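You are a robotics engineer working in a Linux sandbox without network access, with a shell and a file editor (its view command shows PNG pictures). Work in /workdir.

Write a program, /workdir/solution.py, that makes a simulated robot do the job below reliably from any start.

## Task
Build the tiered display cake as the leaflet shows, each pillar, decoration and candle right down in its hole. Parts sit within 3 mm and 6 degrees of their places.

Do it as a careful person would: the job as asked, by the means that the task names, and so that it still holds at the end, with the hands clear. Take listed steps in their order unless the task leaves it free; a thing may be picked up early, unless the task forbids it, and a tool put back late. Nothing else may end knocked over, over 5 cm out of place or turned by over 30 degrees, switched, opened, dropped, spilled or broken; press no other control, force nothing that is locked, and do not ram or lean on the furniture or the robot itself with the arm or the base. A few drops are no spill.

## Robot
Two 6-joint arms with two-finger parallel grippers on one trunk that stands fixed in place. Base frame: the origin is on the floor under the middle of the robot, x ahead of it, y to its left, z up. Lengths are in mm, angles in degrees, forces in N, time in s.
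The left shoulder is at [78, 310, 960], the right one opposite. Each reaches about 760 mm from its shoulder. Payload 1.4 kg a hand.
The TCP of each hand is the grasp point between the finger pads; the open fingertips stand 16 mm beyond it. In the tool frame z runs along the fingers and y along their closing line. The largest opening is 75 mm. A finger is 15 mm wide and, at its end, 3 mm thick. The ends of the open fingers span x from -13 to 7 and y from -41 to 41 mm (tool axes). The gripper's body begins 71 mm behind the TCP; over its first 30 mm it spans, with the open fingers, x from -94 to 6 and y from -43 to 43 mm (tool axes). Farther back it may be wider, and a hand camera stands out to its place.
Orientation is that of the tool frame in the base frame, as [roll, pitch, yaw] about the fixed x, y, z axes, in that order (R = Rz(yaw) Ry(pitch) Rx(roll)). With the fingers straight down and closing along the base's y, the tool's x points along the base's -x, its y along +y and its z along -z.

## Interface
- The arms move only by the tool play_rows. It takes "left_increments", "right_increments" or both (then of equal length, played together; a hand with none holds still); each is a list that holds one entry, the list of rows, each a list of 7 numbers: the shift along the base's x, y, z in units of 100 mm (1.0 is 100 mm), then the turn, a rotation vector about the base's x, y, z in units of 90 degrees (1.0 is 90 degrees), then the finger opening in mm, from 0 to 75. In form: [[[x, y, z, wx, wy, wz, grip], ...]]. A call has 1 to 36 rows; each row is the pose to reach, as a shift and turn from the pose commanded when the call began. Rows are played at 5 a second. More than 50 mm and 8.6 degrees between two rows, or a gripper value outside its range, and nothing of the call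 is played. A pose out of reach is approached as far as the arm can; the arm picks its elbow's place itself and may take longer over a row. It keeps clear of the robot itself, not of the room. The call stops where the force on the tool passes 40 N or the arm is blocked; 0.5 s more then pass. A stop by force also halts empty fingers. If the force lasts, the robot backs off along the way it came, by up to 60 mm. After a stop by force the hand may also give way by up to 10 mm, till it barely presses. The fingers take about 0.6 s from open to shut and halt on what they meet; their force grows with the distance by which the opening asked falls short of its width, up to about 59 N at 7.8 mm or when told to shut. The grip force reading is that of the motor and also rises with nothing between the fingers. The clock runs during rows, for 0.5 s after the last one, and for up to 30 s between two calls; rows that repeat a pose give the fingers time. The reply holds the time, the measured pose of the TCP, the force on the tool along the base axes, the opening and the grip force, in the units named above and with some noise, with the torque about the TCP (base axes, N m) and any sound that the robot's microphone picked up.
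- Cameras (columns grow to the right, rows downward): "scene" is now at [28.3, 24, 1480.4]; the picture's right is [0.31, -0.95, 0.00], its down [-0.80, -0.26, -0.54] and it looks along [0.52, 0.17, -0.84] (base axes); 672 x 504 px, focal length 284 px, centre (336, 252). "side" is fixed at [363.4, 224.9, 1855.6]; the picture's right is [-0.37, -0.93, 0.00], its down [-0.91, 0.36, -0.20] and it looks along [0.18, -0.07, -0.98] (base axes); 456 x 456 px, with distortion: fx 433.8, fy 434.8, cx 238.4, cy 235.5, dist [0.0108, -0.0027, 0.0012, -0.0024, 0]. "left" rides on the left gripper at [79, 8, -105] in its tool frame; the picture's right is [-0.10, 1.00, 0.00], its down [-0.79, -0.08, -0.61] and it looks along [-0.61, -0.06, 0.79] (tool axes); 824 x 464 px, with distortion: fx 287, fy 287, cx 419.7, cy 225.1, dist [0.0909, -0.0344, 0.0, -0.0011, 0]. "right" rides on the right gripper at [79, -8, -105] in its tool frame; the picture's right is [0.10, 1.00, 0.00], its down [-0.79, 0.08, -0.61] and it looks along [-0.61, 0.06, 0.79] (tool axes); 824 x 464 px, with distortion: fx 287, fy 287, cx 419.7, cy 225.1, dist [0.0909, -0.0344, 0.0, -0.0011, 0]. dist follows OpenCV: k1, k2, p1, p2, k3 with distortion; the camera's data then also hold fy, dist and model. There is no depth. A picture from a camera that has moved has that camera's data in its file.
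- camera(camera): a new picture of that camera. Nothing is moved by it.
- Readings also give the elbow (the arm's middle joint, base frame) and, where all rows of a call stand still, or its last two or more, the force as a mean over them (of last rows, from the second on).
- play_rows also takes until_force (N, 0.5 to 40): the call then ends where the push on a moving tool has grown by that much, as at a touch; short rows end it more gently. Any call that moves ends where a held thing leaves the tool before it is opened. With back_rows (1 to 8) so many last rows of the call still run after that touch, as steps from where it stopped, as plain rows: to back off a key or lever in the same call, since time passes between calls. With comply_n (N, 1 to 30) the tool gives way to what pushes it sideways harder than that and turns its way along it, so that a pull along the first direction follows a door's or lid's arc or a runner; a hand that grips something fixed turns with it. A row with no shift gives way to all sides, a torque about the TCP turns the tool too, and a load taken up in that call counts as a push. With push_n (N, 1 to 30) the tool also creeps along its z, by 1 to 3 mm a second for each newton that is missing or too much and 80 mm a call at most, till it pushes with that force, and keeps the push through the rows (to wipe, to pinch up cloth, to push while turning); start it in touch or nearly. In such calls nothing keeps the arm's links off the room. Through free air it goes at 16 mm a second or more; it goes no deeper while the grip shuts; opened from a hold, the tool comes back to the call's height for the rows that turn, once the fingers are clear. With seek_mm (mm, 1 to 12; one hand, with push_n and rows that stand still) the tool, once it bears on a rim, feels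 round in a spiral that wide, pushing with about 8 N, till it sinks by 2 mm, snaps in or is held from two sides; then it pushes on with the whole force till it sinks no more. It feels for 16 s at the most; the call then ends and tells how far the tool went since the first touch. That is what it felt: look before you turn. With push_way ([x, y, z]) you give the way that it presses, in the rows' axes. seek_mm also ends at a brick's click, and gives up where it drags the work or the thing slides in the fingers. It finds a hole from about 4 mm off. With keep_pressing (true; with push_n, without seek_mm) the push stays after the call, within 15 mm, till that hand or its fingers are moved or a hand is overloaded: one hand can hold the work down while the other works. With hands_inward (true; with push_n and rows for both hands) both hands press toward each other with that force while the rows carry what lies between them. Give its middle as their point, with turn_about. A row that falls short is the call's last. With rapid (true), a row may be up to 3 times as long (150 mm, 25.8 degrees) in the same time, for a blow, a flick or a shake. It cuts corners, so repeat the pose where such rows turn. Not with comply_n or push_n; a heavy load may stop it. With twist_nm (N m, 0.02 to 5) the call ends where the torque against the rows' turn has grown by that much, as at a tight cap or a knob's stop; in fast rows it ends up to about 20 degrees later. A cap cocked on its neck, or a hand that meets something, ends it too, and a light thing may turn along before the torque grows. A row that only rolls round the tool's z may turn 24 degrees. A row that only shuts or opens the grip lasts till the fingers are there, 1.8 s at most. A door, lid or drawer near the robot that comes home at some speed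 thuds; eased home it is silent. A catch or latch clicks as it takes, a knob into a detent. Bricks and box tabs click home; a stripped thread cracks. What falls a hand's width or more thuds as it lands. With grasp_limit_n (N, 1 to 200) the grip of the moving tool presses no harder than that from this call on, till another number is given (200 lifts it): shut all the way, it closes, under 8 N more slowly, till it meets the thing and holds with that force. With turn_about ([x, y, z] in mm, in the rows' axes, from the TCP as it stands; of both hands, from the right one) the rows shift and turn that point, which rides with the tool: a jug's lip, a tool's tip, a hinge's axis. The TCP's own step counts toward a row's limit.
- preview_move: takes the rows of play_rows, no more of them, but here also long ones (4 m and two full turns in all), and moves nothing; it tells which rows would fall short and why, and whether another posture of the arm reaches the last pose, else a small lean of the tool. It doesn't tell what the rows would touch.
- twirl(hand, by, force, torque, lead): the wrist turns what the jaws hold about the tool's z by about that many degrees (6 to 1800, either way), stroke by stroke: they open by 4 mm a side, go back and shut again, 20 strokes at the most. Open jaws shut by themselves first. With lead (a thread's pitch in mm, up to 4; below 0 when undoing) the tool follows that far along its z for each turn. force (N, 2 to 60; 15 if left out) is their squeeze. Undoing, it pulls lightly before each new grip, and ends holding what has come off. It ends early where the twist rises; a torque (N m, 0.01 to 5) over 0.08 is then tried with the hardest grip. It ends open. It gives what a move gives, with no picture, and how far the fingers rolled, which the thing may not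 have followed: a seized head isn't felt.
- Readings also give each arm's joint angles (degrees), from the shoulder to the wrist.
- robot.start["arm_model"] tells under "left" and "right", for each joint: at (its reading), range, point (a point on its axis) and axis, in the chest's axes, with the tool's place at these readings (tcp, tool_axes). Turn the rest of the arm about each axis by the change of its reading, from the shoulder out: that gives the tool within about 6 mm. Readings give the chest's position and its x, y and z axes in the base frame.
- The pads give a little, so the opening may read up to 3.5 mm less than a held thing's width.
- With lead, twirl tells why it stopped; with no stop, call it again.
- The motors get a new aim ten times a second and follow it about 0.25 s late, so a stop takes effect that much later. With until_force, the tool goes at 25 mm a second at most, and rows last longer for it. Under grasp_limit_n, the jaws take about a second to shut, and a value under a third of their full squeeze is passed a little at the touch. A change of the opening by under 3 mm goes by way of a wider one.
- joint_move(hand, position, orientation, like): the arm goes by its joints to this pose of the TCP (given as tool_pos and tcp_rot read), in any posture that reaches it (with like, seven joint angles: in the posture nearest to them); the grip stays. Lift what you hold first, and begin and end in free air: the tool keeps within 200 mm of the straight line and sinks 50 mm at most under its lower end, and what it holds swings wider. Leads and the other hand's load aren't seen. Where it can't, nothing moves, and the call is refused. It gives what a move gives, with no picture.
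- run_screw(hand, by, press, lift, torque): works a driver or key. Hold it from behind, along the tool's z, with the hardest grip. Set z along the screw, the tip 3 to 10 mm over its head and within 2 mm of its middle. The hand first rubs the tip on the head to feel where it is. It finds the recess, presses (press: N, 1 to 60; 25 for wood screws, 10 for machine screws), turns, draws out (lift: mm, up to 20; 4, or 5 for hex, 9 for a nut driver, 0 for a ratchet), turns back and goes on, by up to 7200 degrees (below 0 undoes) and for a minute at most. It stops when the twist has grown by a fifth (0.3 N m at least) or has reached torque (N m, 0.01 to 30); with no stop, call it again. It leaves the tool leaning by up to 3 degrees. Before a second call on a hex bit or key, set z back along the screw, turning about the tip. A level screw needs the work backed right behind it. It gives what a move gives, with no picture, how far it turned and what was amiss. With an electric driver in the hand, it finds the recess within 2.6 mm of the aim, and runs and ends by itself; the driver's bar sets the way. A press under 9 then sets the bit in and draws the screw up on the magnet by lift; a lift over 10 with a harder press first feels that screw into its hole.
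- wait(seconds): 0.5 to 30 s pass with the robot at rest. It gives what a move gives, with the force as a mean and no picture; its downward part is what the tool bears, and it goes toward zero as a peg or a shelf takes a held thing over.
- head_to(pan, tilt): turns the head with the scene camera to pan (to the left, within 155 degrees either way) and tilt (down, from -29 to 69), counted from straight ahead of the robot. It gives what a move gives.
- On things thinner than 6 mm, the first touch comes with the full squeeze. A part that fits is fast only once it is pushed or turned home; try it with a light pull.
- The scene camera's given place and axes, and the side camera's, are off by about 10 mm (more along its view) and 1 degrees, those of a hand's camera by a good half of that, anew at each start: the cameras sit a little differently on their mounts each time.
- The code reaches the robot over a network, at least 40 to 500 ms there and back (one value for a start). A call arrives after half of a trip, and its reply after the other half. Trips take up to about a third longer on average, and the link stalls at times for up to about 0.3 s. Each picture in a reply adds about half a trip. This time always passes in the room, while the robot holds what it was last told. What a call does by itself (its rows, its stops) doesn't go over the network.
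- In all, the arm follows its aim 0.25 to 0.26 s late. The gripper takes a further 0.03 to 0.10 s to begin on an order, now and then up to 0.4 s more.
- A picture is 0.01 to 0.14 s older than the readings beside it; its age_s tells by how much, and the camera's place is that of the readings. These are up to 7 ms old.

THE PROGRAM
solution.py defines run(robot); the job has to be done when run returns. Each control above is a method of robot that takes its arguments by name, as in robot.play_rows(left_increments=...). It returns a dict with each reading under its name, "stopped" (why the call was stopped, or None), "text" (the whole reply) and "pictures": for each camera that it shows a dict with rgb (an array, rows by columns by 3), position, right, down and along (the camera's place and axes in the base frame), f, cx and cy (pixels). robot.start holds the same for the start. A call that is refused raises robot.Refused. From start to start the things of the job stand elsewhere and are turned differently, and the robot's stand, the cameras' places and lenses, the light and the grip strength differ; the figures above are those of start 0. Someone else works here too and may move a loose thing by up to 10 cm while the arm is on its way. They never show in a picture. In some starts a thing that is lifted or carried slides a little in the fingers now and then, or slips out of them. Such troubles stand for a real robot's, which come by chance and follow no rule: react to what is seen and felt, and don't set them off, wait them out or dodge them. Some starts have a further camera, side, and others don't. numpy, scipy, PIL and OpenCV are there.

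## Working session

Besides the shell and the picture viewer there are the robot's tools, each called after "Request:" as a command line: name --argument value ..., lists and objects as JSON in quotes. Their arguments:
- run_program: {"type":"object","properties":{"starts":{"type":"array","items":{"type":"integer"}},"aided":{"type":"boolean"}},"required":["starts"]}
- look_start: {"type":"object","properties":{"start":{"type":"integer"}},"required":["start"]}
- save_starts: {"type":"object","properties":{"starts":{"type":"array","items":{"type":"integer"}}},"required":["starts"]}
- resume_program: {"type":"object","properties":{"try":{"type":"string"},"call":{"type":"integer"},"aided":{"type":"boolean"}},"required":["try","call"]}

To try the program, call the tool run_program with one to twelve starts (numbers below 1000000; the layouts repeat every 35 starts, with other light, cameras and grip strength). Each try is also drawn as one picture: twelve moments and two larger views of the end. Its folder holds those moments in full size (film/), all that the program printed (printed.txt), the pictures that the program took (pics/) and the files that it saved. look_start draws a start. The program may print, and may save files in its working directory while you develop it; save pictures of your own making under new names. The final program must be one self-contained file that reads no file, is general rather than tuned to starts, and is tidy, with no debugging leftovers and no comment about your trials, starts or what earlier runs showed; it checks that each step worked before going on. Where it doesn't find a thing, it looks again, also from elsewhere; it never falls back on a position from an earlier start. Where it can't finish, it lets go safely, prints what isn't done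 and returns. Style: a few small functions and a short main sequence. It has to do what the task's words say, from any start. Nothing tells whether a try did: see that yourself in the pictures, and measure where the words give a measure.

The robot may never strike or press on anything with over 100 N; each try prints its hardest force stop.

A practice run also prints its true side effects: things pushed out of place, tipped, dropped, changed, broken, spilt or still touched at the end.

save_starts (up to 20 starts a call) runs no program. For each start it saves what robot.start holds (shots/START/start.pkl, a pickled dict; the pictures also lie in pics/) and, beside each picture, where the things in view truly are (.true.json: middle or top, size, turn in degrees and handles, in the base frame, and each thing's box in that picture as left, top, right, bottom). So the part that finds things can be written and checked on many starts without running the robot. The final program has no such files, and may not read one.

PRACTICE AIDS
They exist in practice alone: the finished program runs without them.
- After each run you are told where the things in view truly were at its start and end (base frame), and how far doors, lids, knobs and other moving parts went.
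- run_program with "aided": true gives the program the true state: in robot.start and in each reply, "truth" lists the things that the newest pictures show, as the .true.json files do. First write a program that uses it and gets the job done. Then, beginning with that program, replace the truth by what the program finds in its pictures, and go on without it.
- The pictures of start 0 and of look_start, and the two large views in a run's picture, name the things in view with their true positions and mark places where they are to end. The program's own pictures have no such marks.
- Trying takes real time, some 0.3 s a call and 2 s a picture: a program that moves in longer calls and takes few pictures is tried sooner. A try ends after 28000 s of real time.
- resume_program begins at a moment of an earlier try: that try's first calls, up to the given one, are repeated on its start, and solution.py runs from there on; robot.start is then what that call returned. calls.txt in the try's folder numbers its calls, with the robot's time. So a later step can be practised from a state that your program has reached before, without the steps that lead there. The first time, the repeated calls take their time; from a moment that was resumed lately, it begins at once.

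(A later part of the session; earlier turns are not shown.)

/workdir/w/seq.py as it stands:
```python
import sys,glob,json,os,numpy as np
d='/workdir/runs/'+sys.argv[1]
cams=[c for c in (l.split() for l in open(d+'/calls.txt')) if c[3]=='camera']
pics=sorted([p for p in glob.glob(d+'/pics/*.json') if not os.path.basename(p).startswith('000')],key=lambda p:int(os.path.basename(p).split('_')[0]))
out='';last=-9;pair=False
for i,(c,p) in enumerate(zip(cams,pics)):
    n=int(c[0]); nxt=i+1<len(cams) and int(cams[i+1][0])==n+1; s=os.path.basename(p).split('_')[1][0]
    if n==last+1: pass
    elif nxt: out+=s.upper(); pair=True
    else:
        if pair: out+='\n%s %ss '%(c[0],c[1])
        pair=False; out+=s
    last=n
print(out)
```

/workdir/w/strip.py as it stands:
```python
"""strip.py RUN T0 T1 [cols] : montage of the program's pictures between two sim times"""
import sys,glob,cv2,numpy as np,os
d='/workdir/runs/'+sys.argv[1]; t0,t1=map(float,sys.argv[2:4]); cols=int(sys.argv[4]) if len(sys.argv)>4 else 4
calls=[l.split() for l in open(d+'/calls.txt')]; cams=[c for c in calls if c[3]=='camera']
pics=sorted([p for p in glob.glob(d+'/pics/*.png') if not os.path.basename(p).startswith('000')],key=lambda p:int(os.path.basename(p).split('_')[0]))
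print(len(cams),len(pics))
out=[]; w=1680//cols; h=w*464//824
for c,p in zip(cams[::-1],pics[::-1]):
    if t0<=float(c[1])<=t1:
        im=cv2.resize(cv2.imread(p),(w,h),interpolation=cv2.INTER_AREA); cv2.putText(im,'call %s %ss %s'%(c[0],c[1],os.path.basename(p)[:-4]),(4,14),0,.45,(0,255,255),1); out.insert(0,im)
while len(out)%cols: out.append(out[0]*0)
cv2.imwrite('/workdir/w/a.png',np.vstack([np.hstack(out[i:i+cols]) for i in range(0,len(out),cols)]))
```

View /workdir/w/a.png

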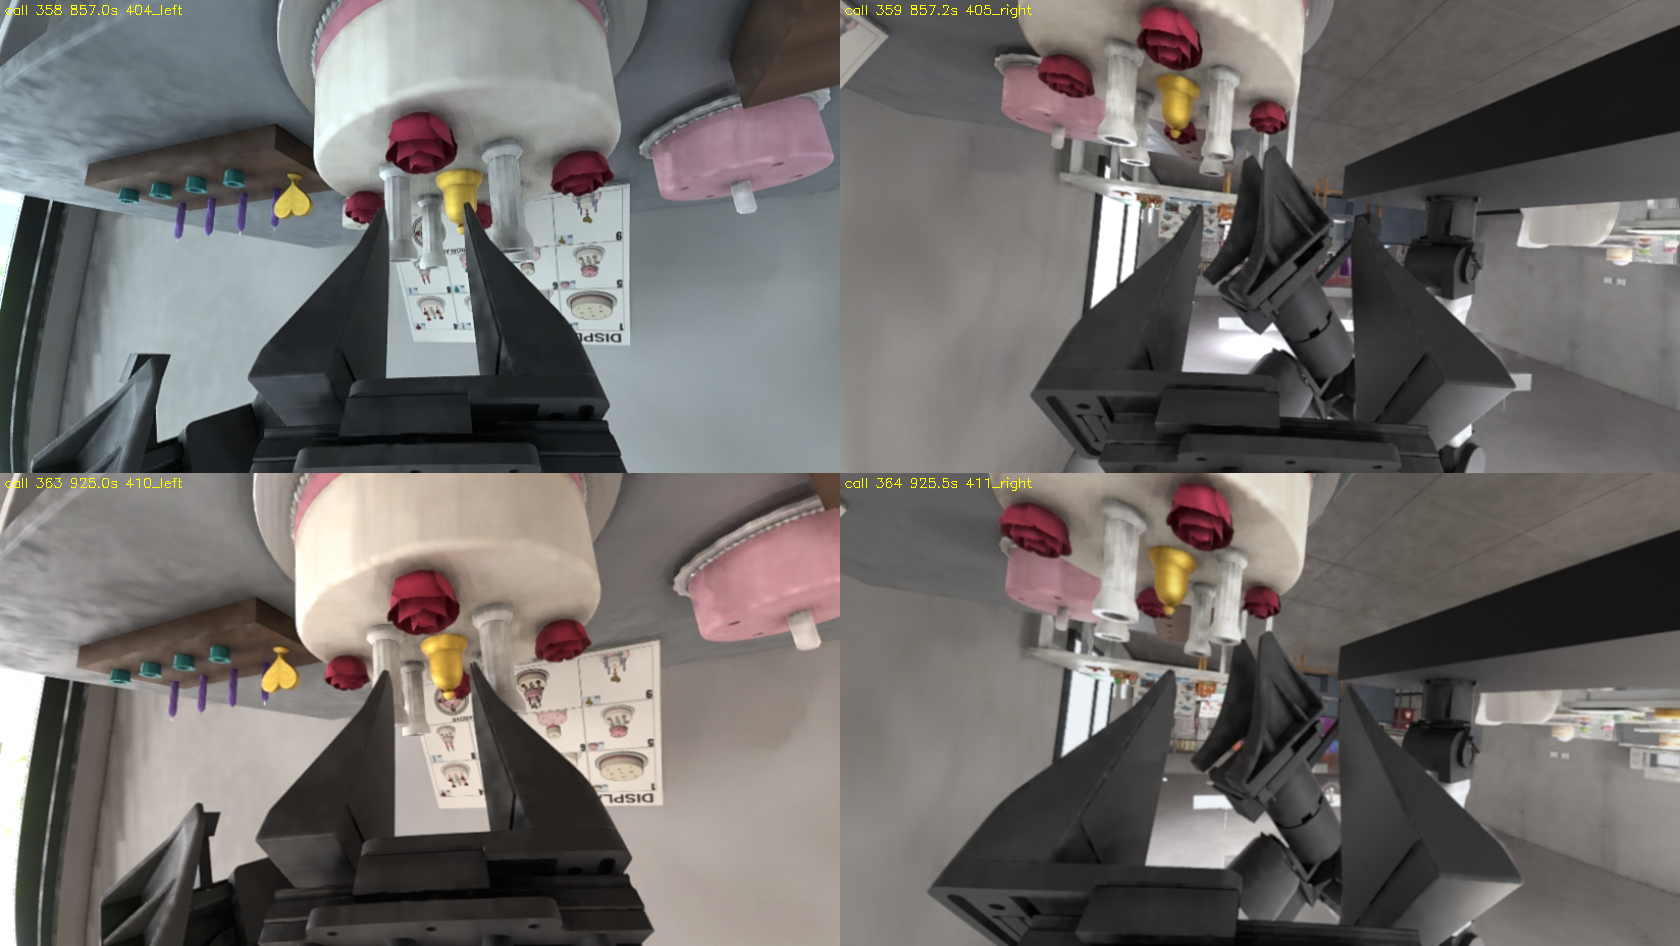

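Request:
run_program --starts '[125,126,127,128,129,130,131,132,133,134,135,138]'

```text
start 125: the program ran to its end; ended at 1779 s after 772 calls; force stops 0; side effects: none; picture: runs/044_start125/film.png
truly, at the start (base frame, mm): large cake tier middle [598.0, 195.0, 781.0], turned -88.0 degrees; cake pillar middle [482.0, 573.0, 796.0], turned -87.0 degrees; sugar rose middle [427.0, 571.0, 781.0], turned -87.0 degrees; candle holder middle [431.0, -212.0, 765.0], turned -100.0 degrees; cake candle middle [486.0, -221.0, 780.0], turned -100.0 degrees; cake pillar middle [485.0, 523.0, 796.0], turned -87.0 degrees; sugar rose middle [429.0, 521.0, 781.0], turned -87.0 degrees; candle holder middle [439.0, -162.0, 765.0], turned -100.0 degrees; cake candle middle [495.0, -172.0, 780.0], turned -100.0 degrees; cake pillar middle [487.0, 473.0, 796.0], turned -87.0 degrees; sugar rose middle [431.0, 471.0, 781.0], turned -87.0 degrees; candle holder middle [448.0, -113.0, 765.0], turned -100.0 degrees; cake candle middle [503.0, -123.0, 780.0], turned -100.0 degrees; cake pillar middle [489.0, 423.0, 796.0], turned -87.0 degrees; sugar rose middle [434.0, 421.0, 781.0], turned -87.0 degrees; candle holder middle [456.0, -64.0, 765.0], turned -100.0 degrees
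truly, at the end (base frame, mm): large cake tier middle [591.0, 196.0, 781.0], turned -87.0 degrees; cake pillar middle [555.0, 227.0, 836.0], turned -124.0 degrees; candle holder middle [587.0, 239.0, 940.0], turned -131.0 degrees; cake candle middle [593.0, 153.0, 977.0], turned -17.0 degrees; cake pillar middle [559.0, 161.0, 836.0], turned -155.0 degrees; sugar rose middle [594.0, 121.0, 821.0], turned 145.0 degrees; candle holder middle [593.0, 153.0, 940.0], turned -31.0 degrees; cake candle middle [548.0, 193.0, 977.0], turned -45.0 degrees; cake pillar middle [621.0, 231.0, 836.0], turned -147.0 degrees; sugar rose middle [586.0, 272.0, 821.0], turned -35.0 degrees; candle holder middle [548.0, 193.0, 940.0], turned -41.0 degrees; cake candle middle [633.0, 200.0, 977.0], turned -71.0 degrees; cake pillar middle [625.0, 166.0, 836.0], turned -158.0 degrees; sugar rose middle [515.0, 192.0, 821.0], turned -124.0 degrees; candle holder middle [633.0, 200.0, 940.0], turned -56.0 degrees; cake candle middle [587.0, 239.0, 977.0], turned -116.0 degrees

start 126: the program ran to its end; ended at 2232 s after 879 calls; force stops 0; side effects: none; picture: runs/044_start126/film.png
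truly, at the start (base frame, mm): large cake tier middle [546.0, 129.0, 781.0], turned -86.0 degrees; cake pillar middle [435.0, 537.0, 796.0], turned -75.0 degrees; sugar rose middle [381.0, 523.0, 781.0], turned -75.0 degrees; candle holder middle [404.0, -307.0, 765.0], turned -95.0 degrees; cake candle middle [459.0, -312.0, 780.0], turned -95.0 degrees; cake pillar middle [448.0, 488.0, 796.0], turned -75.0 degrees; sugar rose middle [394.0, 474.0, 781.0], turned -75.0 degrees; candle holder middle [408.0, -257.0, 765.0], turned -95.0 degrees; cake candle middle [464.0, -262.0, 780.0], turned -95.0 degrees; cake pillar middle [460.0, 440.0, 796.0], turned -75.0 degrees; sugar rose middle [406.0, 426.0, 781.0], turned -75.0 degrees; candle holder middle [413.0, -207.0, 765.0], turned -95.0 degrees; cake candle middle [468.0, -212.0, 780.0], turned -95.0 degrees; cake pillar middle [473.0, 391.0, 796.0], turned -75.0 degrees; sugar rose middle [419.0, 377.0, 781.0], turned -75.0 degrees; candle holder middle [417.0, -157.0, 765.0], turned -95.0 degrees
truly, at the end (base frame, mm): large cake tier middle [545.0, 133.0, 781.0], turned -86.0 degrees; cake pillar middle [509.0, 164.0, 836.0], turned -117.0 degrees; sugar rose middle [620.0, 138.0, 821.0], turned -124.0 degrees; candle holder middle [502.0, 130.0, 940.0], turned -85.0 degrees; cake candle middle [502.0, 131.0, 977.0], turned -78.0 degrees; cake pillar middle [514.0, 98.0, 836.0], turned -176.0 degrees; sugar rose middle [550.0, 57.0, 821.0], turned 146.0 degrees; candle holder middle [542.0, 176.0, 940.0], turned -129.0 degrees; cake candle middle [542.0, 176.0, 977.0], turned -51.0 degrees; cake pillar middle [574.0, 168.0, 836.0], turned -157.0 degrees; sugar rose middle [538.0, 209.0, 821.0],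 turned -42.0 degrees; candle holder middle [547.0, 90.0, 940.0], turned -19.0 degrees; cake candle middle [547.0, 91.0, 977.0], turned -11.0 degrees; cake pillar middle [579.0, 102.0, 836.0], turned -165.0 degrees; sugar rose middle [468.0, 127.0, 821.0], turned -116.0 degrees; candle holder middle [587.0, 136.0, 940.0], turned -41.0 degrees
Mishap: the candle holder did not go into its place

start 127: the program ran to its end; ended at 2003 s after 789 calls; force stops 0; side effects: none; picture: runs/044_start127/film.png
truly, at the start (base frame, mm): large cake tier middle [576.0, 179.0, 781.0], turned -77.0 degrees; cake pillar middle [480.0, 569.0, 796.0], turned -101.0 degrees; sugar rose middle [425.0, 580.0, 781.0], turned -101.0 degrees; candle holder middle [433.0, -238.0, 765.0], turned -95.0 degrees; cake candle middle [489.0, -243.0, 780.0], turned -95.0 degrees; cake pillar middle [471.0, 520.0, 796.0], turned -101.0 degrees; sugar rose middle [416.0, 531.0, 781.0], turned -101.0 degrees; candle holder middle [437.0, -188.0, 765.0], turned -95.0 degrees; cake candle middle [493.0, -193.0, 780.0], turned -95.0 degrees; cake pillar middle [461.0, 471.0, 796.0], turned -101.0 degrees; sugar rose middle [406.0, 482.0, 781.0], turned -101.0 degrees; candle holder middle [441.0, -138.0, 765.0], turned -95.0 degrees; cake candle middle [497.0, -143.0, 780.0], turned -95.0 degrees; cake pillar middle [452.0, 422.0, 796.0], turned -101.0 degrees; sugar rose middle [397.0, 433.0, 781.0], turned -101.0 degrees; candle holder middle [445.0, -89.0, 765.0], turned -95.0 degrees
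truly, at the end (base frame, mm): large cake tier middle [571.0, 184.0, 781.0], turned -76.0 degrees; cake pillar middle [531.0, 208.0, 836.0], turned -151.0 degrees; sugar rose middle [589.0, 110.0, 821.0], turned 134.0 degrees; candle holder middle [530.0, 173.0, 940.0], turned -77.0 degrees; cake candle middle [530.0, 172.0, 977.0], turned -77.0 degrees; cake pillar middle [547.0, 144.0, 836.0], turned -160.0 degrees; sugar rose middle [644.0, 202.0, 821.0], turned -128.0 degrees; candle holder middle [561.0, 224.0, 940.0], turned -121.0 degrees; cake candle middle [562.0, 224.0, 977.0], turned -122.0 degrees; cake pillar middle [595.0, 224.0, 836.0], turned -142.0 degrees; sugar rose middle [553.0, 257.0, 821.0], turned 179.0 degrees; candle holder middle [582.0, 141.0, 940.0], turned -17.0 degrees; cake candle middle [583.0, 142.0, 977.0], turned -126.0 degrees; cake pillar middle [611.0, 159.0, 836.0], turned -152.0 degrees; sugar rose middle [497.0, 166.0, 821.0], turned -151.0 degrees; candle holder middle [613.0, 193.0, 940.0], turned -31.0 degrees
Mishap: the right hand found no free way

start 128: the program ran to its end; ended at 2207 s after 811 calls; force stops 0; side effects: none; picture: runs/044_start128/film.png
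truly, at the start (base frame, mm): large cake tier middle [612.0, 191.0, 781.0], turned -89.0 degrees; cake pillar middle [537.0, 578.0, 796.0], turned -100.0 degrees; sugar rose middle [482.0, 588.0, 781.0], turned -100.0 degrees; candle holder middle [426.0, -235.0, 765.0], turned -95.0 degrees; cake candle middle [482.0, -239.0, 780.0], turned -95.0 degrees; cake pillar middle [528.0, 529.0, 796.0], turned -100.0 degrees; sugar rose middle [473.0, 539.0, 781.0], turned -100.0 degrees; candle holder middle [430.0, -185.0, 765.0], turned -95.0 degrees; cake candle middle [486.0, -189.0, 780.0], turned -95.0 degrees; cake pillar middle [519.0, 480.0, 796.0], turned -100.0 degrees; sugar rose middle [464.0, 490.0, 781.0], turned -100.0 degrees; candle holder middle [434.0, -135.0, 765.0], turned -95.0 degrees; cake candle middle [490.0, -140.0, 780.0], turned -95.0 degrees; cake pillar middle [510.0, 431.0, 796.0], turned -100.0 degrees; sugar rose middle [455.0, 441.0, 781.0], turned -100.0 degrees; candle holder middle [438.0, -85.0, 765.0], turned -95.0 degrees
truly, at the end (base frame, mm): large cake tier middle [614.0, 178.0, 781.0], turned -100.0 degrees; cake pillar middle [586.0, 216.0, 836.0], turned -162.0 degrees; sugar rose middle [688.0, 165.0, 821.0], turned -145.0 degrees; candle holder middle [571.0, 186.0, 940.0], turned -48.0 degrees; cake candle middle [571.0, 187.0, 977.0], turned -50.0 degrees; cake pillar middle [575.0, 151.0, 836.0], turned -170.0 degrees; sugar rose middle [600.0, 103.0, 821.0], turned 139.0 degrees; candle holder middle [620.0, 221.0, 940.0], turned -139.0 degrees; cake candle middle [605.0, 136.0, 977.0], turned -137.0 degrees; cake pillar middle [652.0, 205.0, 836.0], turned -159.0 degrees; sugar rose middle [626.0, 252.0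, 821.0], turned 170.0 degrees; candle holder middle [606.0, 136.0, 940.0], turned -42.0 degrees; cake candle middle [655.0, 172.0, 977.0], turned -85.0 degrees; cake pillar middle [640.0, 140.0, 836.0], turned -167.0 degrees; sugar rose middle [539.0, 191.0, 821.0], turned -153.0 degrees; candle holder middle [656.0, 172.0, 940.0], turned -55.0 degrees
Mishap: the pink tier is not where it was

start 129: the program ran to its end; ended at 1976 s after 818 calls; force stops 0; side effects: none; picture: runs/044_start129/film.png
truly, at the start (base frame, mm): large cake tier middle [602.0, 188.0, 781.0], turned -91.0 degrees; cake pillar middle [479.0, 575.0, 796.0], turned -91.0 degrees; sugar rose middle [423.0, 576.0, 781.0], turned -91.0 degrees; candle holder middle [443.0, -251.0, 765.0], turned -94.0 degrees; cake candle middle [499.0, -254.0, 780.0], turned -94.0 degrees; cake pillar middle [478.0, 526.0, 796.0], turned -91.0 degrees; sugar rose middle [422.0, 526.0, 781.0], turned -91.0 degrees; candle holder middle [447.0, -201.0, 765.0], turned -94.0 degrees; cake candle middle [502.0, -204.0, 780.0], turned -94.0 degrees; cake pillar middle [477.0, 476.0, 796.0], turned -91.0 degrees; sugar rose middle [421.0, 476.0, 781.0], turned -91.0 degrees; candle holder middle [450.0, -151.0, 765.0], turned -94.0 degrees; cake candle middle [506.0, -154.0, 780.0], turned -94.0 degrees; cake pillar middle [476.0, 426.0, 796.0], turned -91.0 degrees; sugar rose middle [420.0, 426.0, 781.0], turned -91.0 degrees; candle holder middle [453.0, -101.0, 765.0], turned -94.0 degrees
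truly, at the end (base frame, mm): large cake tier middle [604.0, 176.0, 781.0], turned -92.0 degrees; cake pillar middle [572.0, 211.0, 836.0], turned -150.0 degrees; candle holder middle [561.0, 179.0, 940.0], turned -46.0 degrees; cake candle middle [562.0, 179.0, 977.0], turned -64.0 degrees; cake pillar middle [569.0, 145.0, 836.0], turned -162.0 degrees; sugar rose middle [600.0, 101.0, 821.0], turned 140.0 degrees; candle holder middle [606.0, 219.0, 940.0], turned -130.0 degrees; cake candle middle [603.0, 133.0, 977.0], turned -26.0 degrees; cake pillar middle [638.0, 207.0, 836.0], turned -155.0 degrees; sugar rose middle [607.0, 252.0, 821.0], turned -41.0 degrees; candle holder middle [602.0, 133.0, 940.0], turned -22.0 degrees; cake candle middle [606.0, 218.0, 977.0], turned -122.0 degrees; cake pillar middle [635.0, 142.0, 836.0], turned -159.0 degrees; sugar rose middle [528.0, 179.0, 821.0], turned -136.0 degrees; candle holder middle [647.0, 174.0, 940.0], turned -48.0 degrees; cake candle middle [646.0, 174.0, 977.0], turned -48.0 degrees

start 130: the program ran to its end; ended at 2049 s after 800 calls; force stops 0; side effects: none; picture: runs/044_start130/film.png
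truly, at the start (base frame, mm): large cake tier middle [564.0, 171.0, 781.0], turned -97.0 degrees; cake pillar middle [485.0, 603.0, 796.0], turned -93.0 degrees; sugar rose middle [429.0, 606.0, 781.0], turned -93.0 degrees; candle holder middle [472.0, -214.0, 765.0], turned -90.0 degrees; cake candle middle [528.0, -214.0, 780.0], turned -90.0 degrees; cake pillar middle [483.0, 553.0, 796.0], turned -93.0 degrees; sugar rose middle [427.0, 556.0, 781.0], turned -93.0 degrees; candle holder middle [472.0, -164.0, 765.0], turned -90.0 degrees; cake candle middle [528.0, -164.0, 780.0], turned -90.0 degrees; cake pillar middle [481.0, 503.0, 796.0], turned -93.0 degrees; sugar rose middle [425.0, 506.0, 781.0], turned -93.0 degrees; candle holder middle [472.0, -114.0, 765.0], turned -90.0 degrees; cake candle middle [528.0, -114.0, 780.0], turned -90.0 degrees; cake pillar middle [479.0, 453.0, 796.0], turned -93.0 degrees; sugar rose middle [423.0, 456.0, 781.0], turned -93.0 degrees; candle holder middle [472.0, -64.0, 765.0], turned -90.0 degrees
truly, at the end (base frame, mm): large cake tier middle [573.0, 170.0, 781.0], turned -95.0 degrees; cake pillar middle [542.0, 205.0, 836.0], turned -144.0 degrees; sugar rose middle [648.0, 164.0, 821.0], turned -133.0 degrees; candle holder middle [577.0, 213.0, 940.0], turned -119.0 degrees; cake candle middle [530.0, 172.0, 977.0], turned -65.0 degrees; cake pillar middle [537.0, 139.0, 836.0], turned -158.0 degrees; sugar rose middle [566.0, 95.0, 821.0], turned 137.0 degrees; candle holder middle [530.0, 173.0, 940.0], turned -48.0 degrees; cake candle middle [569.0, 127.0, 977.0], turned -20.0 degrees; cake pillar middle [608.0, 200.0, 836.0], turned -150.0 degrees; sugar rose middle [578.0, 245.0, 821.0],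 turned -42.0 degrees; candle holder middle [569.0, 127.0, 940.0], turned -26.0 degrees; cake candle middle [577.0, 213.0, 977.0], turned -117.0 degrees; cake pillar middle [602.0, 135.0, 836.0], turned -158.0 degrees; sugar rose middle [497.0, 176.0, 821.0], turned -132.0 degrees; candle holder middle [615.0, 167.0, 940.0], turned -51.0 degrees

start 131: the program ran to its end; ended at 2191 s after 828 calls; force stops 0; side effects: none; picture: runs/044_start131/film.png
truly, at the start (base frame, mm): large cake tier middle [613.0, 175.0, 781.0], turned -89.0 degrees; cake pillar middle [455.0, 608.0, 796.0], turned -79.0 degrees; sugar rose middle [401.0, 597.0, 781.0], turned -79.0 degrees; candle holder middle [415.0, -204.0, 765.0], turned -103.0 degrees; cake candle middle [470.0, -217.0, 780.0], turned -103.0 degrees; cake pillar middle [465.0, 559.0, 796.0], turned -79.0 degrees; sugar rose middle [410.0, 548.0, 781.0], turned -79.0 degrees; candle holder middle [426.0, -155.0, 765.0], turned -103.0 degrees; cake candle middle [481.0, -168.0, 780.0], turned -103.0 degrees; cake pillar middle [475.0, 510.0, 796.0], turned -79.0 degrees; sugar rose middle [420.0, 499.0, 781.0], turned -79.0 degrees; candle holder middle [437.0, -107.0, 765.0], turned -103.0 degrees; cake candle middle [492.0, -119.0, 780.0], turned -103.0 degrees; cake pillar middle [485.0, 461.0, 796.0], turned -79.0 degrees; sugar rose middle [430.0, 450.0, 781.0], turned -79.0 degrees; candle holder middle [448.0, -58.0, 765.0], turned -103.0 degrees
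truly, at the end (base frame, mm): large cake tier middle [620.0, 175.0, 781.0], turned -96.0 degrees; cake pillar middle [590.0, 211.0, 836.0], turned -133.0 degrees; sugar rose middle [695.0, 167.0, 821.0], turned -141.0 degrees; candle holder middle [624.0, 218.0, 940.0], turned -138.0 degrees; cake candle middle [616.0, 133.0, 977.0], turned -35.0 degrees; cake pillar middle [583.0, 146.0, 836.0], turned -168.0 degrees; sugar rose middle [611.0, 99.0, 821.0], turned 135.0 degrees; candle holder middle [577.0, 180.0, 940.0], turned -56.0 degrees; cake candle middle [623.0, 218.0, 977.0], turned -142.0 degrees; cake pillar middle [656.0, 205.0, 836.0], turned -153.0 degrees; sugar rose middle [627.0, 250.0, 821.0], turned -44.0 degrees; candle holder middle [615.0, 133.0, 940.0], turned -49.0 degrees; cake candle middle [662.0, 171.0, 977.0], turned -82.0 degrees; cake pillar middle [649.0, 139.0, 836.0], turned -168.0 degrees; sugar rose middle [544.0, 183.0, 821.0], turned -127.0 degrees; candle holder middle [662.0, 171.0, 940.0], turned -67.0 degrees

start 132: the program ran to its end; ended at 2127 s after 838 calls; force stops 0; side effects: none; picture: runs/044_start132/film.png
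truly, at the start (base frame, mm): large cake tier middle [592.0, 186.0, 781.0], turned -88.0 degrees; cake pillar middle [458.0, 562.0, 796.0], turned -76.0 degrees; sugar rose middle [404.0, 548.0, 781.0], turned -76.0 degrees; candle holder middle [436.0, -250.0, 765.0], turned -96.0 degrees; cake candle middle [492.0, -256.0, 780.0], turned -96.0 degrees; cake pillar middle [470.0, 513.0, 796.0], turned -76.0 degrees; sugar rose middle [416.0, 499.0, 781.0], turned -76.0 degrees; candle holder middle [442.0, -201.0, 765.0], turned -96.0 degrees; cake candle middle [497.0, -206.0, 780.0], turned -96.0 degrees; cake pillar middle [483.0, 465.0, 796.0], turned -76.0 degrees; sugar rose middle [429.0, 451.0, 781.0], turned -76.0 degrees; candle holder middle [447.0, -151.0, 765.0], turned -96.0 degrees; cake candle middle [503.0, -157.0, 780.0], turned -96.0 degrees; cake pillar middle [495.0, 417.0, 796.0], turned -76.0 degrees; sugar rose middle [441.0, 403.0, 781.0], turned -76.0 degrees; candle holder middle [452.0, -101.0, 765.0], turned -96.0 degrees
truly, at the end (base frame, mm): large cake tier middle [606.0, 174.0, 781.0], turned -88.0 degrees; cake pillar middle [571.0, 206.0, 836.0], turned -124.0 degrees; sugar rose middle [681.0, 177.0, 821.0], turned -126.0 degrees; candle holder middle [608.0, 131.0, 940.0], turned -12.0 degrees; cake candle middle [563.0, 172.0, 977.0], turned -89.0 degrees; cake pillar middle [573.0, 140.0, 836.0], turned -164.0 degrees; sugar rose middle [608.0, 98.0, 821.0], turned 150.0 degrees; candle holder middle [563.0, 172.0, 940.0], turned -43.0 degrees; cake candle middle [608.0, 132.0, 977.0], turned -20.0 degrees; cake pillar middle [637.0, 208.0, 836.0], turned -147.0 degrees; sugar rose middle [529.0, 171.0, 821.0],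 turned -126.0 degrees; candle holder middle [603.0, 217.0, 940.0], turned -128.0 degrees; cake candle middle [603.0, 216.0, 977.0], turned -130.0 degrees; cake pillar middle [639.0, 142.0, 836.0], turned -165.0 degrees; sugar rose middle [603.0, 249.0, 821.0], turned 41.0 degrees; cake candle middle [648.0, 176.0, 977.0], turned -87.0 degrees

start 133: the program ran to its end; ended at 2202 s after 833 calls; force stops 0; side effects: none; picture: runs/044_start133/film.png
truly, at the start (base frame, mm): large cake tier middle [562.0, 153.0, 781.0], turned -94.0 degrees; cake pillar middle [508.0, 577.0, 796.0], turned -90.0 degrees; sugar rose middle [452.0, 577.0, 781.0], turned -90.0 degrees; candle holder middle [408.0, -246.0, 765.0], turned -95.0 degrees; cake candle middle [464.0, -250.0, 780.0], turned -95.0 degrees; cake pillar middle [508.0, 527.0, 796.0], turned -90.0 degrees; sugar rose middle [452.0, 527.0, 781.0], turned -90.0 degrees; candle holder middle [413.0, -196.0, 765.0], turned -95.0 degrees; cake candle middle [468.0, -200.0, 780.0], turned -95.0 degrees; cake pillar middle [508.0, 477.0, 796.0], turned -90.0 degrees; sugar rose middle [452.0, 477.0, 781.0], turned -90.0 degrees; candle holder middle [417.0, -146.0, 765.0], turned -95.0 degrees; cake candle middle [473.0, -151.0, 780.0], turned -95.0 degrees; cake pillar middle [508.0, 427.0, 796.0], turned -90.0 degrees; sugar rose middle [452.0, 427.0, 781.0], turned -90.0 degrees; candle holder middle [421.0, -96.0, 765.0], turned -95.0 degrees
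truly, at the end (base frame, mm): large cake tier middle [567.0, 152.0, 781.0], turned -99.0 degrees; cake pillar middle [539.0, 189.0, 836.0], turned -137.0 degrees; candle holder middle [524.0, 157.0, 940.0], turned -52.0 degrees; cake candle middle [523.0, 157.0, 977.0], turned -48.0 degrees; cake pillar middle [529.0, 124.0, 836.0], turned -167.0 degrees; sugar rose middle [555.0, 77.0, 821.0], turned 133.0 degrees; candle holder middle [561.0, 109.0, 940.0], turned -27.0 degrees; cake candle middle [561.0, 109.0, 977.0], turned -23.0 degrees; cake pillar middle [604.0, 179.0, 836.0], turned -155.0 degrees; sugar rose middle [578.0, 226.0, 821.0], turned -47.0 degrees; candle holder middle [573.0, 194.0, 940.0], turned -113.0 degrees; cake candle middle [573.0, 194.0, 977.0], turned -128.0 degrees; cake pillar middle [594.0, 114.0, 836.0], turned -160.0 degrees; sugar rose middle [491.0, 164.0, 821.0], turned -129.0 degrees; candle holder middle [609.0, 145.0, 940.0], turned -54.0 degrees; cake candle middle [608.0, 145.0, 977.0], turned -53.0 degrees
Mishap: the right hand found no free way
Mishap: the right hand found no free way

start 134: the program ran to its end; ended at 2200 s after 800 calls; force stops 0; side effects: none; picture: runs/044_start134/film.png
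truly, at the start (base frame, mm): large cake tier middle [571.0, 169.0, 781.0], turned -88.0 degrees; cake pillar middle [467.0, 549.0, 796.0], turned -93.0 degrees; sugar rose middle [411.0, 552.0, 781.0], turned -93.0 degrees; candle holder middle [392.0, -221.0, 765.0], turned -111.0 degrees; cake candle middle [444.0, -240.0, 780.0], turned -111.0 degrees; cake pillar middle [465.0, 499.0, 796.0], turned -93.0 degrees; sugar rose middle [409.0, 502.0, 781.0], turned -93.0 degrees; candle holder middle [409.0, -174.0, 765.0], turned -111.0 degrees; cake candle middle [462.0, -193.0, 780.0], turned -111.0 degrees; cake pillar middle [462.0, 449.0, 796.0], turned -93.0 degrees; sugar rose middle [406.0, 452.0, 781.0], turned -93.0 degrees; candle holder middle [427.0, -127.0, 765.0], turned -111.0 degrees; cake candle middle [479.0, -147.0, 780.0], turned -111.0 degrees; cake pillar middle [460.0, 400.0, 796.0], turned -93.0 degrees; sugar rose middle [404.0, 402.0, 781.0], turned -93.0 degrees; candle holder middle [444.0, -80.0, 765.0], turned -111.0 degrees
truly, at the end (base frame, mm): large cake tier middle [567.0, 176.0, 781.0], turned -89.0 degrees; cake pillar middle [533.0, 208.0, 836.0], turned -150.0 degrees; sugar rose middle [642.0, 177.0, 821.0], turned -134.0 degrees; candle holder middle [524.0, 175.0, 940.0], turned -47.0 degrees; cake candle middle [568.0, 133.0, 977.0], turned -39.0 degrees; cake pillar middle [534.0, 142.0, 836.0], turned -157.0 degrees; sugar rose middle [567.0, 100.0, 821.0], turned 136.0 degrees; candle holder middle [566.0, 219.0, 940.0], turned -138.0 degrees; cake candle middle [566.0, 218.0, 977.0], turned -142.0 degrees; cake pillar middle [599.0, 210.0, 836.0], turned -149.0 degrees; sugar rose middle [565.0, 251.0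, 821.0], turned -42.0 degrees; candle holder middle [567.0, 133.0, 940.0], turned -43.0 degrees; cake candle middle [610.0, 176.0, 977.0], turned -74.0 degrees; cake pillar middle [600.0, 143.0, 836.0], turned -159.0 degrees; sugar rose middle [490.0, 175.0, 821.0], turned -133.0 degrees; candle holder middle [610.0, 176.0, 940.0], turned -58.0 degrees

start 135: the program ran to its end; ended at 2495 s after 883 calls; force stops 0; side effects: none; picture: runs/044_start135/film.png
truly, at the start (base frame, mm): large cake tier middle [603.0, 160.0, 781.0], turned -94.0 degrees; cake pillar middle [480.0, 582.0, 796.0], turned -83.0 degrees; sugar rose middle [424.0, 575.0, 781.0], turned -83.0 degrees; candle holder middle [456.0, -216.0, 765.0], turned -87.0 degrees; cake candle middle [512.0, -213.0, 780.0], turned -87.0 degrees; cake pillar middle [486.0, 532.0, 796.0], turned -83.0 degrees; sugar rose middle [430.0, 526.0, 781.0], turned -83.0 degrees; candle holder middle [453.0, -166.0, 765.0], turned -87.0 degrees; cake candle middle [509.0, -163.0, 780.0], turned -87.0 degrees; cake pillar middle [492.0, 483.0, 796.0], turned -83.0 degrees; sugar rose middle [436.0, 476.0, 781.0], turned -83.0 degrees; candle holder middle [451.0, -116.0, 765.0], turned -87.0 degrees; cake candle middle [507.0, -113.0, 780.0], turned -87.0 degrees; cake pillar middle [498.0, 433.0, 796.0], turned -83.0 degrees; sugar rose middle [442.0, 426.0, 781.0], turned -83.0 degrees; candle holder middle [448.0, -66.0, 765.0], turned -87.0 degrees
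truly, at the end (base frame, mm): large cake tier middle [616.0, 158.0, 781.0], turned -93.0 degrees; cake pillar middle [584.0, 192.0, 836.0], turned -130.0 degrees; sugar rose middle [691.0, 155.0, 821.0], turned -131.0 degrees; candle holder middle [614.0, 115.0, 940.0], turned -14.0 degrees; cake candle middle [574.0, 159.0, 977.0], turned -44.0 degrees; cake pillar middle [581.0, 127.0, 836.0], turned -161.0 degrees; sugar rose middle [612.0, 82.0, 821.0], turned 139.0 degrees; candle holder middle [619.0, 201.0, 940.0], turned -129.0 degrees; cake candle middle [618.0, 201.0, 977.0], turned -121.0 degrees; cake pillar middle [650.0, 189.0, 836.0], turned -153.0 degrees; sugar rose middle [541.0, 161.0, 821.0], turned -130.0 degrees; candle holder middle [574.0, 160.0, 940.0], turned -5.0 degrees; cake candle middle [615.0, 116.0, 977.0], turned -26.0 degrees; cake pillar middle [647.0, 124.0, 836.0], turned -162.0 degrees; sugar rose middle [619.0, 233.0, 821.0], turned 36.0 degrees; candle holder middle [659.0, 156.0, 940.0], turned -53.0 degrees
Mishap: the low rack is not where it was

start 138: the program ran to its end; ended at 2077 s after 826 calls; force stops 0; side effects: none; picture: runs/044_start138/film.png
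truly, at the start (base frame, mm): large cake tier middle [574.0, 156.0, 781.0], turned -86.0 degrees; cake pillar middle [558.0, 549.0, 796.0], turned -91.0 degrees; sugar rose middle [502.0, 550.0, 781.0], turned -91.0 degrees; candle holder middle [475.0, -259.0, 765.0], turned -89.0 degrees; cake candle middle [531.0, -258.0, 780.0], turned -89.0 degrees; cake pillar middle [558.0, 499.0, 796.0], turned -91.0 degrees; sugar rose middle [502.0, 500.0, 781.0], turned -91.0 degrees; candle holder middle [474.0, -209.0, 765.0], turned -89.0 degrees; cake candle middle [530.0, -208.0, 780.0], turned -89.0 degrees; cake pillar middle [557.0, 449.0, 796.0], turned -91.0 degrees; sugar rose middle [501.0, 450.0, 781.0], turned -91.0 degrees; candle holder middle [473.0, -159.0, 765.0], turned -89.0 degrees; cake candle middle [529.0, -158.0, 780.0], turned -89.0 degrees; cake pillar middle [556.0, 399.0, 796.0], turned -91.0 degrees; sugar rose middle [500.0, 400.0, 781.0], turned -91.0 degrees; candle holder middle [472.0, -109.0, 765.0], turned -89.0 degrees
truly, at the end (base frame, mm): large cake tier middle [589.0, 151.0, 781.0], turned -89.0 degrees; cake pillar middle [555.0, 183.0, 836.0], turned -134.0 degrees; sugar rose middle [664.0, 152.0, 821.0], turned -179.0 degrees; candle holder middle [546.0, 151.0, 940.0], turned -97.0 degrees; cake candle middle [589.0, 109.0, 977.0], turned -16.0 degrees; cake pillar middle [556.0, 117.0, 836.0], turned -168.0 degrees; sugar rose middle [590.0, 75.0, 821.0], turned 142.0 degrees; candle holder middle [589.0, 193.0, 940.0], turned -122.0 degrees; cake candle middle [547.0, 151.0, 977.0], turned -82.0 degrees; cake pillar middle [621.0, 184.0, 836.0], turned -159.0 degrees; sugar rose middle [587.0, 226.0, 821.0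], turned -179.0 degrees; candle holder middle [590.0, 108.0, 940.0], turned -17.0 degrees; cake candle middle [632.0, 151.0, 977.0], turned -67.0 degrees; cake pillar middle [622.0, 118.0, 836.0], turned -167.0 degrees; sugar rose middle [513.0, 149.0, 821.0], turned -128.0 degrees; candle holder middle [632.0, 151.0, 940.0], turned -46.0 degrees
Mishap: the heart was not seen well over its place
```

```bash
cd /workdir/w && (timeout 560 python3 ends.py 044 2>/dev/null | grep ^044); for r in 044_start133 044_start127 042_start109 044_start125 044_start129; do echo == $r; python3 seq.py $r | tr '\n' '|'; echo; done
```

```text
044_start125 0.86 0.88 | bell 0.5mm 0.1° (0.85); rose 0.9mm 1.0° (0.91); pink 1.8mm 0.4° yaw 0.4 (0.90); small 1.1mm 0.4° (0.61); candle 1.4mm 0.4° (0.95); heart 0.8mm 0.6° yaw -0.2 (0.89); 
044_start126 0.85 0.89 | bell 0.8mm 0.6° (1.00); rose 1.4mm 1.0° (0.93); pink 2.1mm 0.3° yaw -0.6 (0.91); small 1.0mm 0.4° (0.66); candle 1.1mm 0.7° (0.88); heart 0.3mm 0.5° yaw 1.3 (0.89); 
044_start127 0.87 0.90 | bell 0.6mm 0.1° (1.00); rose 1.3mm 0.4° (0.97); pink 2.1mm 0.3° yaw 0.0 (0.92); small 1.1mm 0.2° (0.64); candle 1.3mm 0.5° (0.85); heart 0.5mm 0.6° yaw 0.2 (0.89); 
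044_start128 0.88 0.87 | bell 1.1mm 0.8° (1.00); rose 0.8mm 1.0° (0.92); pink 2.1mm 0.3° yaw 0.3 (0.92); small 1.3mm 0.3° (0.71); candle 1.2mm 0.5° (0.85); heart 0.5mm 0.1° yaw -0.8 (0.78); 
044_start129 0.87 0.88 | bell 0.6mm 0.4° (0.99); rose 0.9mm 0.3° (1.00); pink 1.6mm 0.5° yaw -0.6 (0.91); small 1.1mm 0.3° (0.65); candle 0.9mm 0.7° (0.94); heart 0.5mm 0.4° yaw 0.8 (0.87); 
044_start130 0.85 0.88 | bell 1.3mm 1.1° (0.98); rose 1.4mm 1.0° (1.00); pink 2.1mm 0.5° yaw -0.5 (0.96); small 0.8mm 0.5° (0.72); candle 1.2mm 0.9° (0.81); heart 0.4mm 1.0° yaw 1.2 (0.81); 
044_start131 0.88 0.86 | bell 1.0mm 0.7° (0.94); rose 1.0mm 0.9° (0.45); pink 2.2mm 0.6° yaw 0.2 (0.92); small 0.7mm 0.4° (0.64); candle 1.1mm 0.6° (0.86); heart 0.4mm 0.7° yaw -0.4 (0.87); 
044_start132 0.87 0.84 | bell 0.6mm 0.2° (0.91); rose 1.2mm 1.2° (0.90); pink 1.8mm 0.4° yaw 0.8 (0.91); small 1.2mm 0.3° (0.63); candle 1.1mm 0.6° (0.67); heart 0.4mm 0.7° yaw 0.2 (0.88); 
044_start133 0.87 0.84 | bell 0.7mm 0.3° (0.86); rose 1.4mm 1.0° (1.00); pink 1.5mm 0.2° yaw 0.6 (0.91); small 1.2mm 0.3° (0.67); candle 0.9mm 0.3° (0.95); heart 0.5mm 0.6° yaw -0.0 (0.81); 
044_start134 0.88 0.91 | bell 0.3mm 0.3° (0.92); rose 1.1mm 0.3° (1.00); pink 1.7mm 0.5° yaw 0.3 (0.95); small 0.9mm 0.4° (0.66); candle 1.0mm 0.4° (0.82); heart 0.8mm 0.9° yaw 0.9 (0.94); 
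044_start135 0.87 0.89 | bell 0.5mm 0.2° (0.94); rose 1.2mm 0.6° (1.00); pink 1.9mm 0.4° yaw 0.2 (0.91); small 0.9mm 0.5° (0.69); candle 1.1mm 0.5° (0.73); heart 0.4mm 0.7° yaw 1.6 (0.88); 
044_start138 0.84 0.87 | bell 0.3mm 0.1° (0.93); rose 1.6mm 1.0° (0.98); pink 2.1mm 0.4° yaw -0.8 (0.90); small 0.8mm 0.4° (0.68); candle 1.3mm 0.4° (0.93); heart 1.0mm 0.3° yaw 0.6 (0.89); 
== 044_start133
lrsrrrrllllllllLLLLL|62 170.9s lllllllLLLLL|108 287.7s llllLLLLL|141 372.8s llllLLLLLL|178 464.7s llllLLLLL|211 543.3s rllllLLLLL|249 648.0s rllllLLLLL|287 749.9s llllLLLLL|320 828.0s llllLLLLL|354 907.5s lllllLLLLL|389 993.9s lllllLLLLL|421 1072.5s rLL|434 1104.3s lllllLLLLLL|473 1209.5s rrrrrRRRRRR|516 1336.2s llllLLLLL|565 1498.6s lllllLLLLLL|603 1595.0s llllLLLLL|635 1672.6s rllllLLLLL|673 1782.7s rrrrrRRRRR|709 1871.5s llllLLLLL|743 1962.6s llllLLLLL|777 2047.1s lllllLLLLL|814 2146.6s llllLR|
== 044_start127
lrsrrrrlllllllllLLLLLL|66 166.6s lllllllLLLLLL|116 289.1s llllLLLLL|149 370.9s llllLLLLLLL|189 463.9s llllLLLLL|223 547.4s llllLLLLL|257 635.1s llllLLLL|285 704.3s rLL|298 734.5s llllLLLLL|331 817.5s llllLLLLL|365 893.9s lllllLLLLL|402 982.2s lrrrrRRRRR|439 1083.2s lllllLLLLL|477 1184.2s rrrrRRRRRR|514 1273.0s llllLLLLL|546 1350.0s rrrrRRRRR|580 1433.4s llllLLLLL|615 1524.3s llllLLLLL|650 1617.4s llllLLLLL|688 1735.7s rrrrRRRRRRRR|732 1855.1s lllllLLLLL|770 1950.8s llllLR|
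== 042_start109
lrsrrrrlllllllllLL|49 131.5s rLLL|64 156.2s lllllllLLLLL|110 265.5s llllLLLLL|143 346.4s llllLLLL|171 424.1s rLLL|187 454.8s llllLLLLL|221 541.1s llllLLLLL|254 619.9s llllLLLLLL|292 716.2s llllLLLLL|324 788.8s llllLLLLLL|361 871.5s lllllLLLLL|396 951.3s lllllLLLLLL|437 1054.3s lllllLLLLL|472 1145.0s rrrrRRRRR|508 1240.7s llllLLLLL|540 1320.3s llllLLLLL|576 1414.6s llllLLLLL|610 1500.0s rrrrRRRRRRR|651 1603.5s llllLLLLL|690 1724.1s llllLLLLLL|730 1832.2s llllLLLLL|764 1914.0s llLR|
== 044_start125
lrsrrrrlllllllllLLLLLLL|69 162.9s lllllllLLLLL|115 266.9s llllLLLLL|149 349.1s llllLLLLLL|187 435.5s llllLLLLL|219 504.4s llllLLLLLL|254 578.6s llllLLLLL|289 660.7s llllLLLLL|321 728.9s llllLLLLLL|358 806.2s lllllLLLLL|393 885.0s rrrrrRRRRR|431 977.3s lllllLLLLLL|472 1082.7s rrrrRRRRRRRR|516 1175.0s llllLLLLL|550 1260.4s llllLLLLL|583 1335.2s llllLLLLL|616 1408.0s rrrrRRRRR|650 1483.7s llllLLLLL|682 1558.7s llllLLLLL|719 1651.7s llllLLLLL|753 1728.8s llllLR|
== 044_start129
lrsrrrrlllllllllLLLLLL|65 149.3s lllllllLLLLL|114 271.3s llllLLLLLL|152 365.4s llllLLLLL|188 451.2s llllLLLLLL|225 534.7s rllllLLLLL|263 629.9s llllLLLLL|300 714.9s llllLLLLL|336 801.2s llllLLLLL|370 872.4s lllllLLLLL|406 952.7s lllllLLLLLL|448 1053.2s lllllLLLLL|485 1151.9s rrrrRRRRRRRR|533 1280.8s llllLLLLL|569 1376.8s llllLLLLL|604 1473.5s rL|613 1495.3s llllLLLLL|645 1570.9s rL|653 1590.3s rrrrRRRRRR|693 1694.9s llllLLLLL|725 1767.3s llllLLLLL|759 1841.5s llllLLLLL|793 1917.3s llllllLR|
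```

View /workdir/w/a.png

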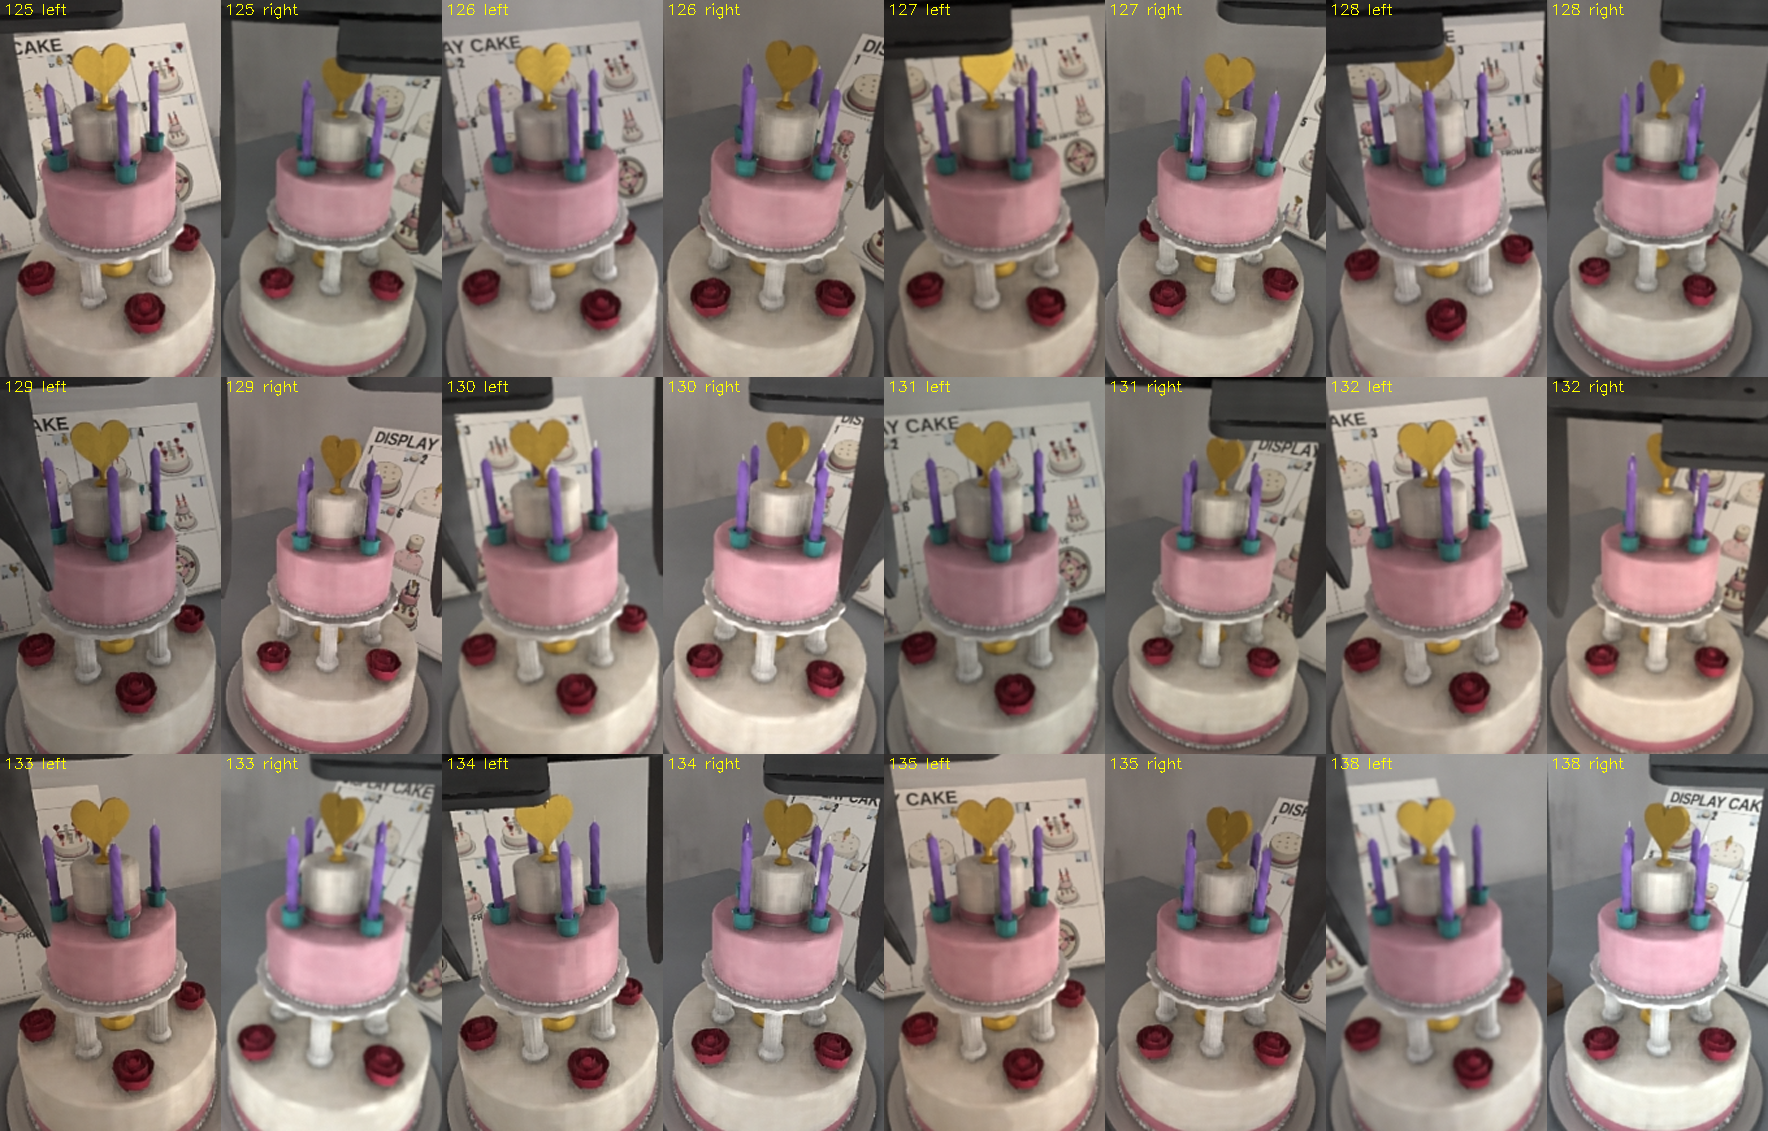

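```bash
cd /workdir/w && python3 strip.py 044_start125 780 803 4 && cp a.png /tmp/p1.png && python3 strip.py 044_start129 845 870 4 && cp a.png /tmp/p2.png && python3 strip.py 044_start133 880 905 4 && cp a.png /tmp/p3.png && python3 strip.py 044_start133 1330 1500 4 && cp a.png /tmp/p4.png && python3 -c "
import cv2,numpy as np
cv2.imwrite('/workdir/w/a.png',np.vstack([cv2.imread('/tmp/p%d.png'%i)[-236:] for i in (1,2,3)]+[cv2.imread('/tmp/p4.png')]))"; sed -n 514,566p ../runs/044_start133/calls.txt | awk '{printf "%s:%s:%s ",$1,$2,substr($4,1,1)}'
```

```text
324 324
331 331
339 339
339 339
514:1333.6:p 515:1335.8:p 516:1336.2:c 517:1340.6:p 518:1343.6:p 519:1343.9:c 520:1346.0:p 521:1346.3:c 522:1353.4:p 523:1356.2:p 524:1358.5:p 525:1358.7:c 526:1368.1:p 527:1369.7:p 528:1376.6:p 529:1378.8:p 530:1386.3:p 531:1394.4:p 532:1395.4:p 533:1403.7:p 534:1404.7:p 535:1411.6:p 536:1412.6:p 537:1420.1:p 538:1428.1:p 539:1429.1:p 540:1437.8:p 541:1439.5:p 542:1446.3:p 543:1446.7:c 544:1447.1:c 545:1449.3:p 546:1456.2:p 547:1463.0:p 548:1469.9:p 549:1470.2:c 550:1470.6:c 551:1473.2:p 552:1473.6:c 553:1474.0:c 554:1476.0:p 555:1479.2:p 556:1479.5:c 557:1480.0:c 558:1482.0:p 559:1483.5:p 560:1483.9:c 561:1484.3:c 562:1493.2:p 563:1496.5:p 564:1498.3:p 565:1498.6:c 566:1503.1:p 
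```

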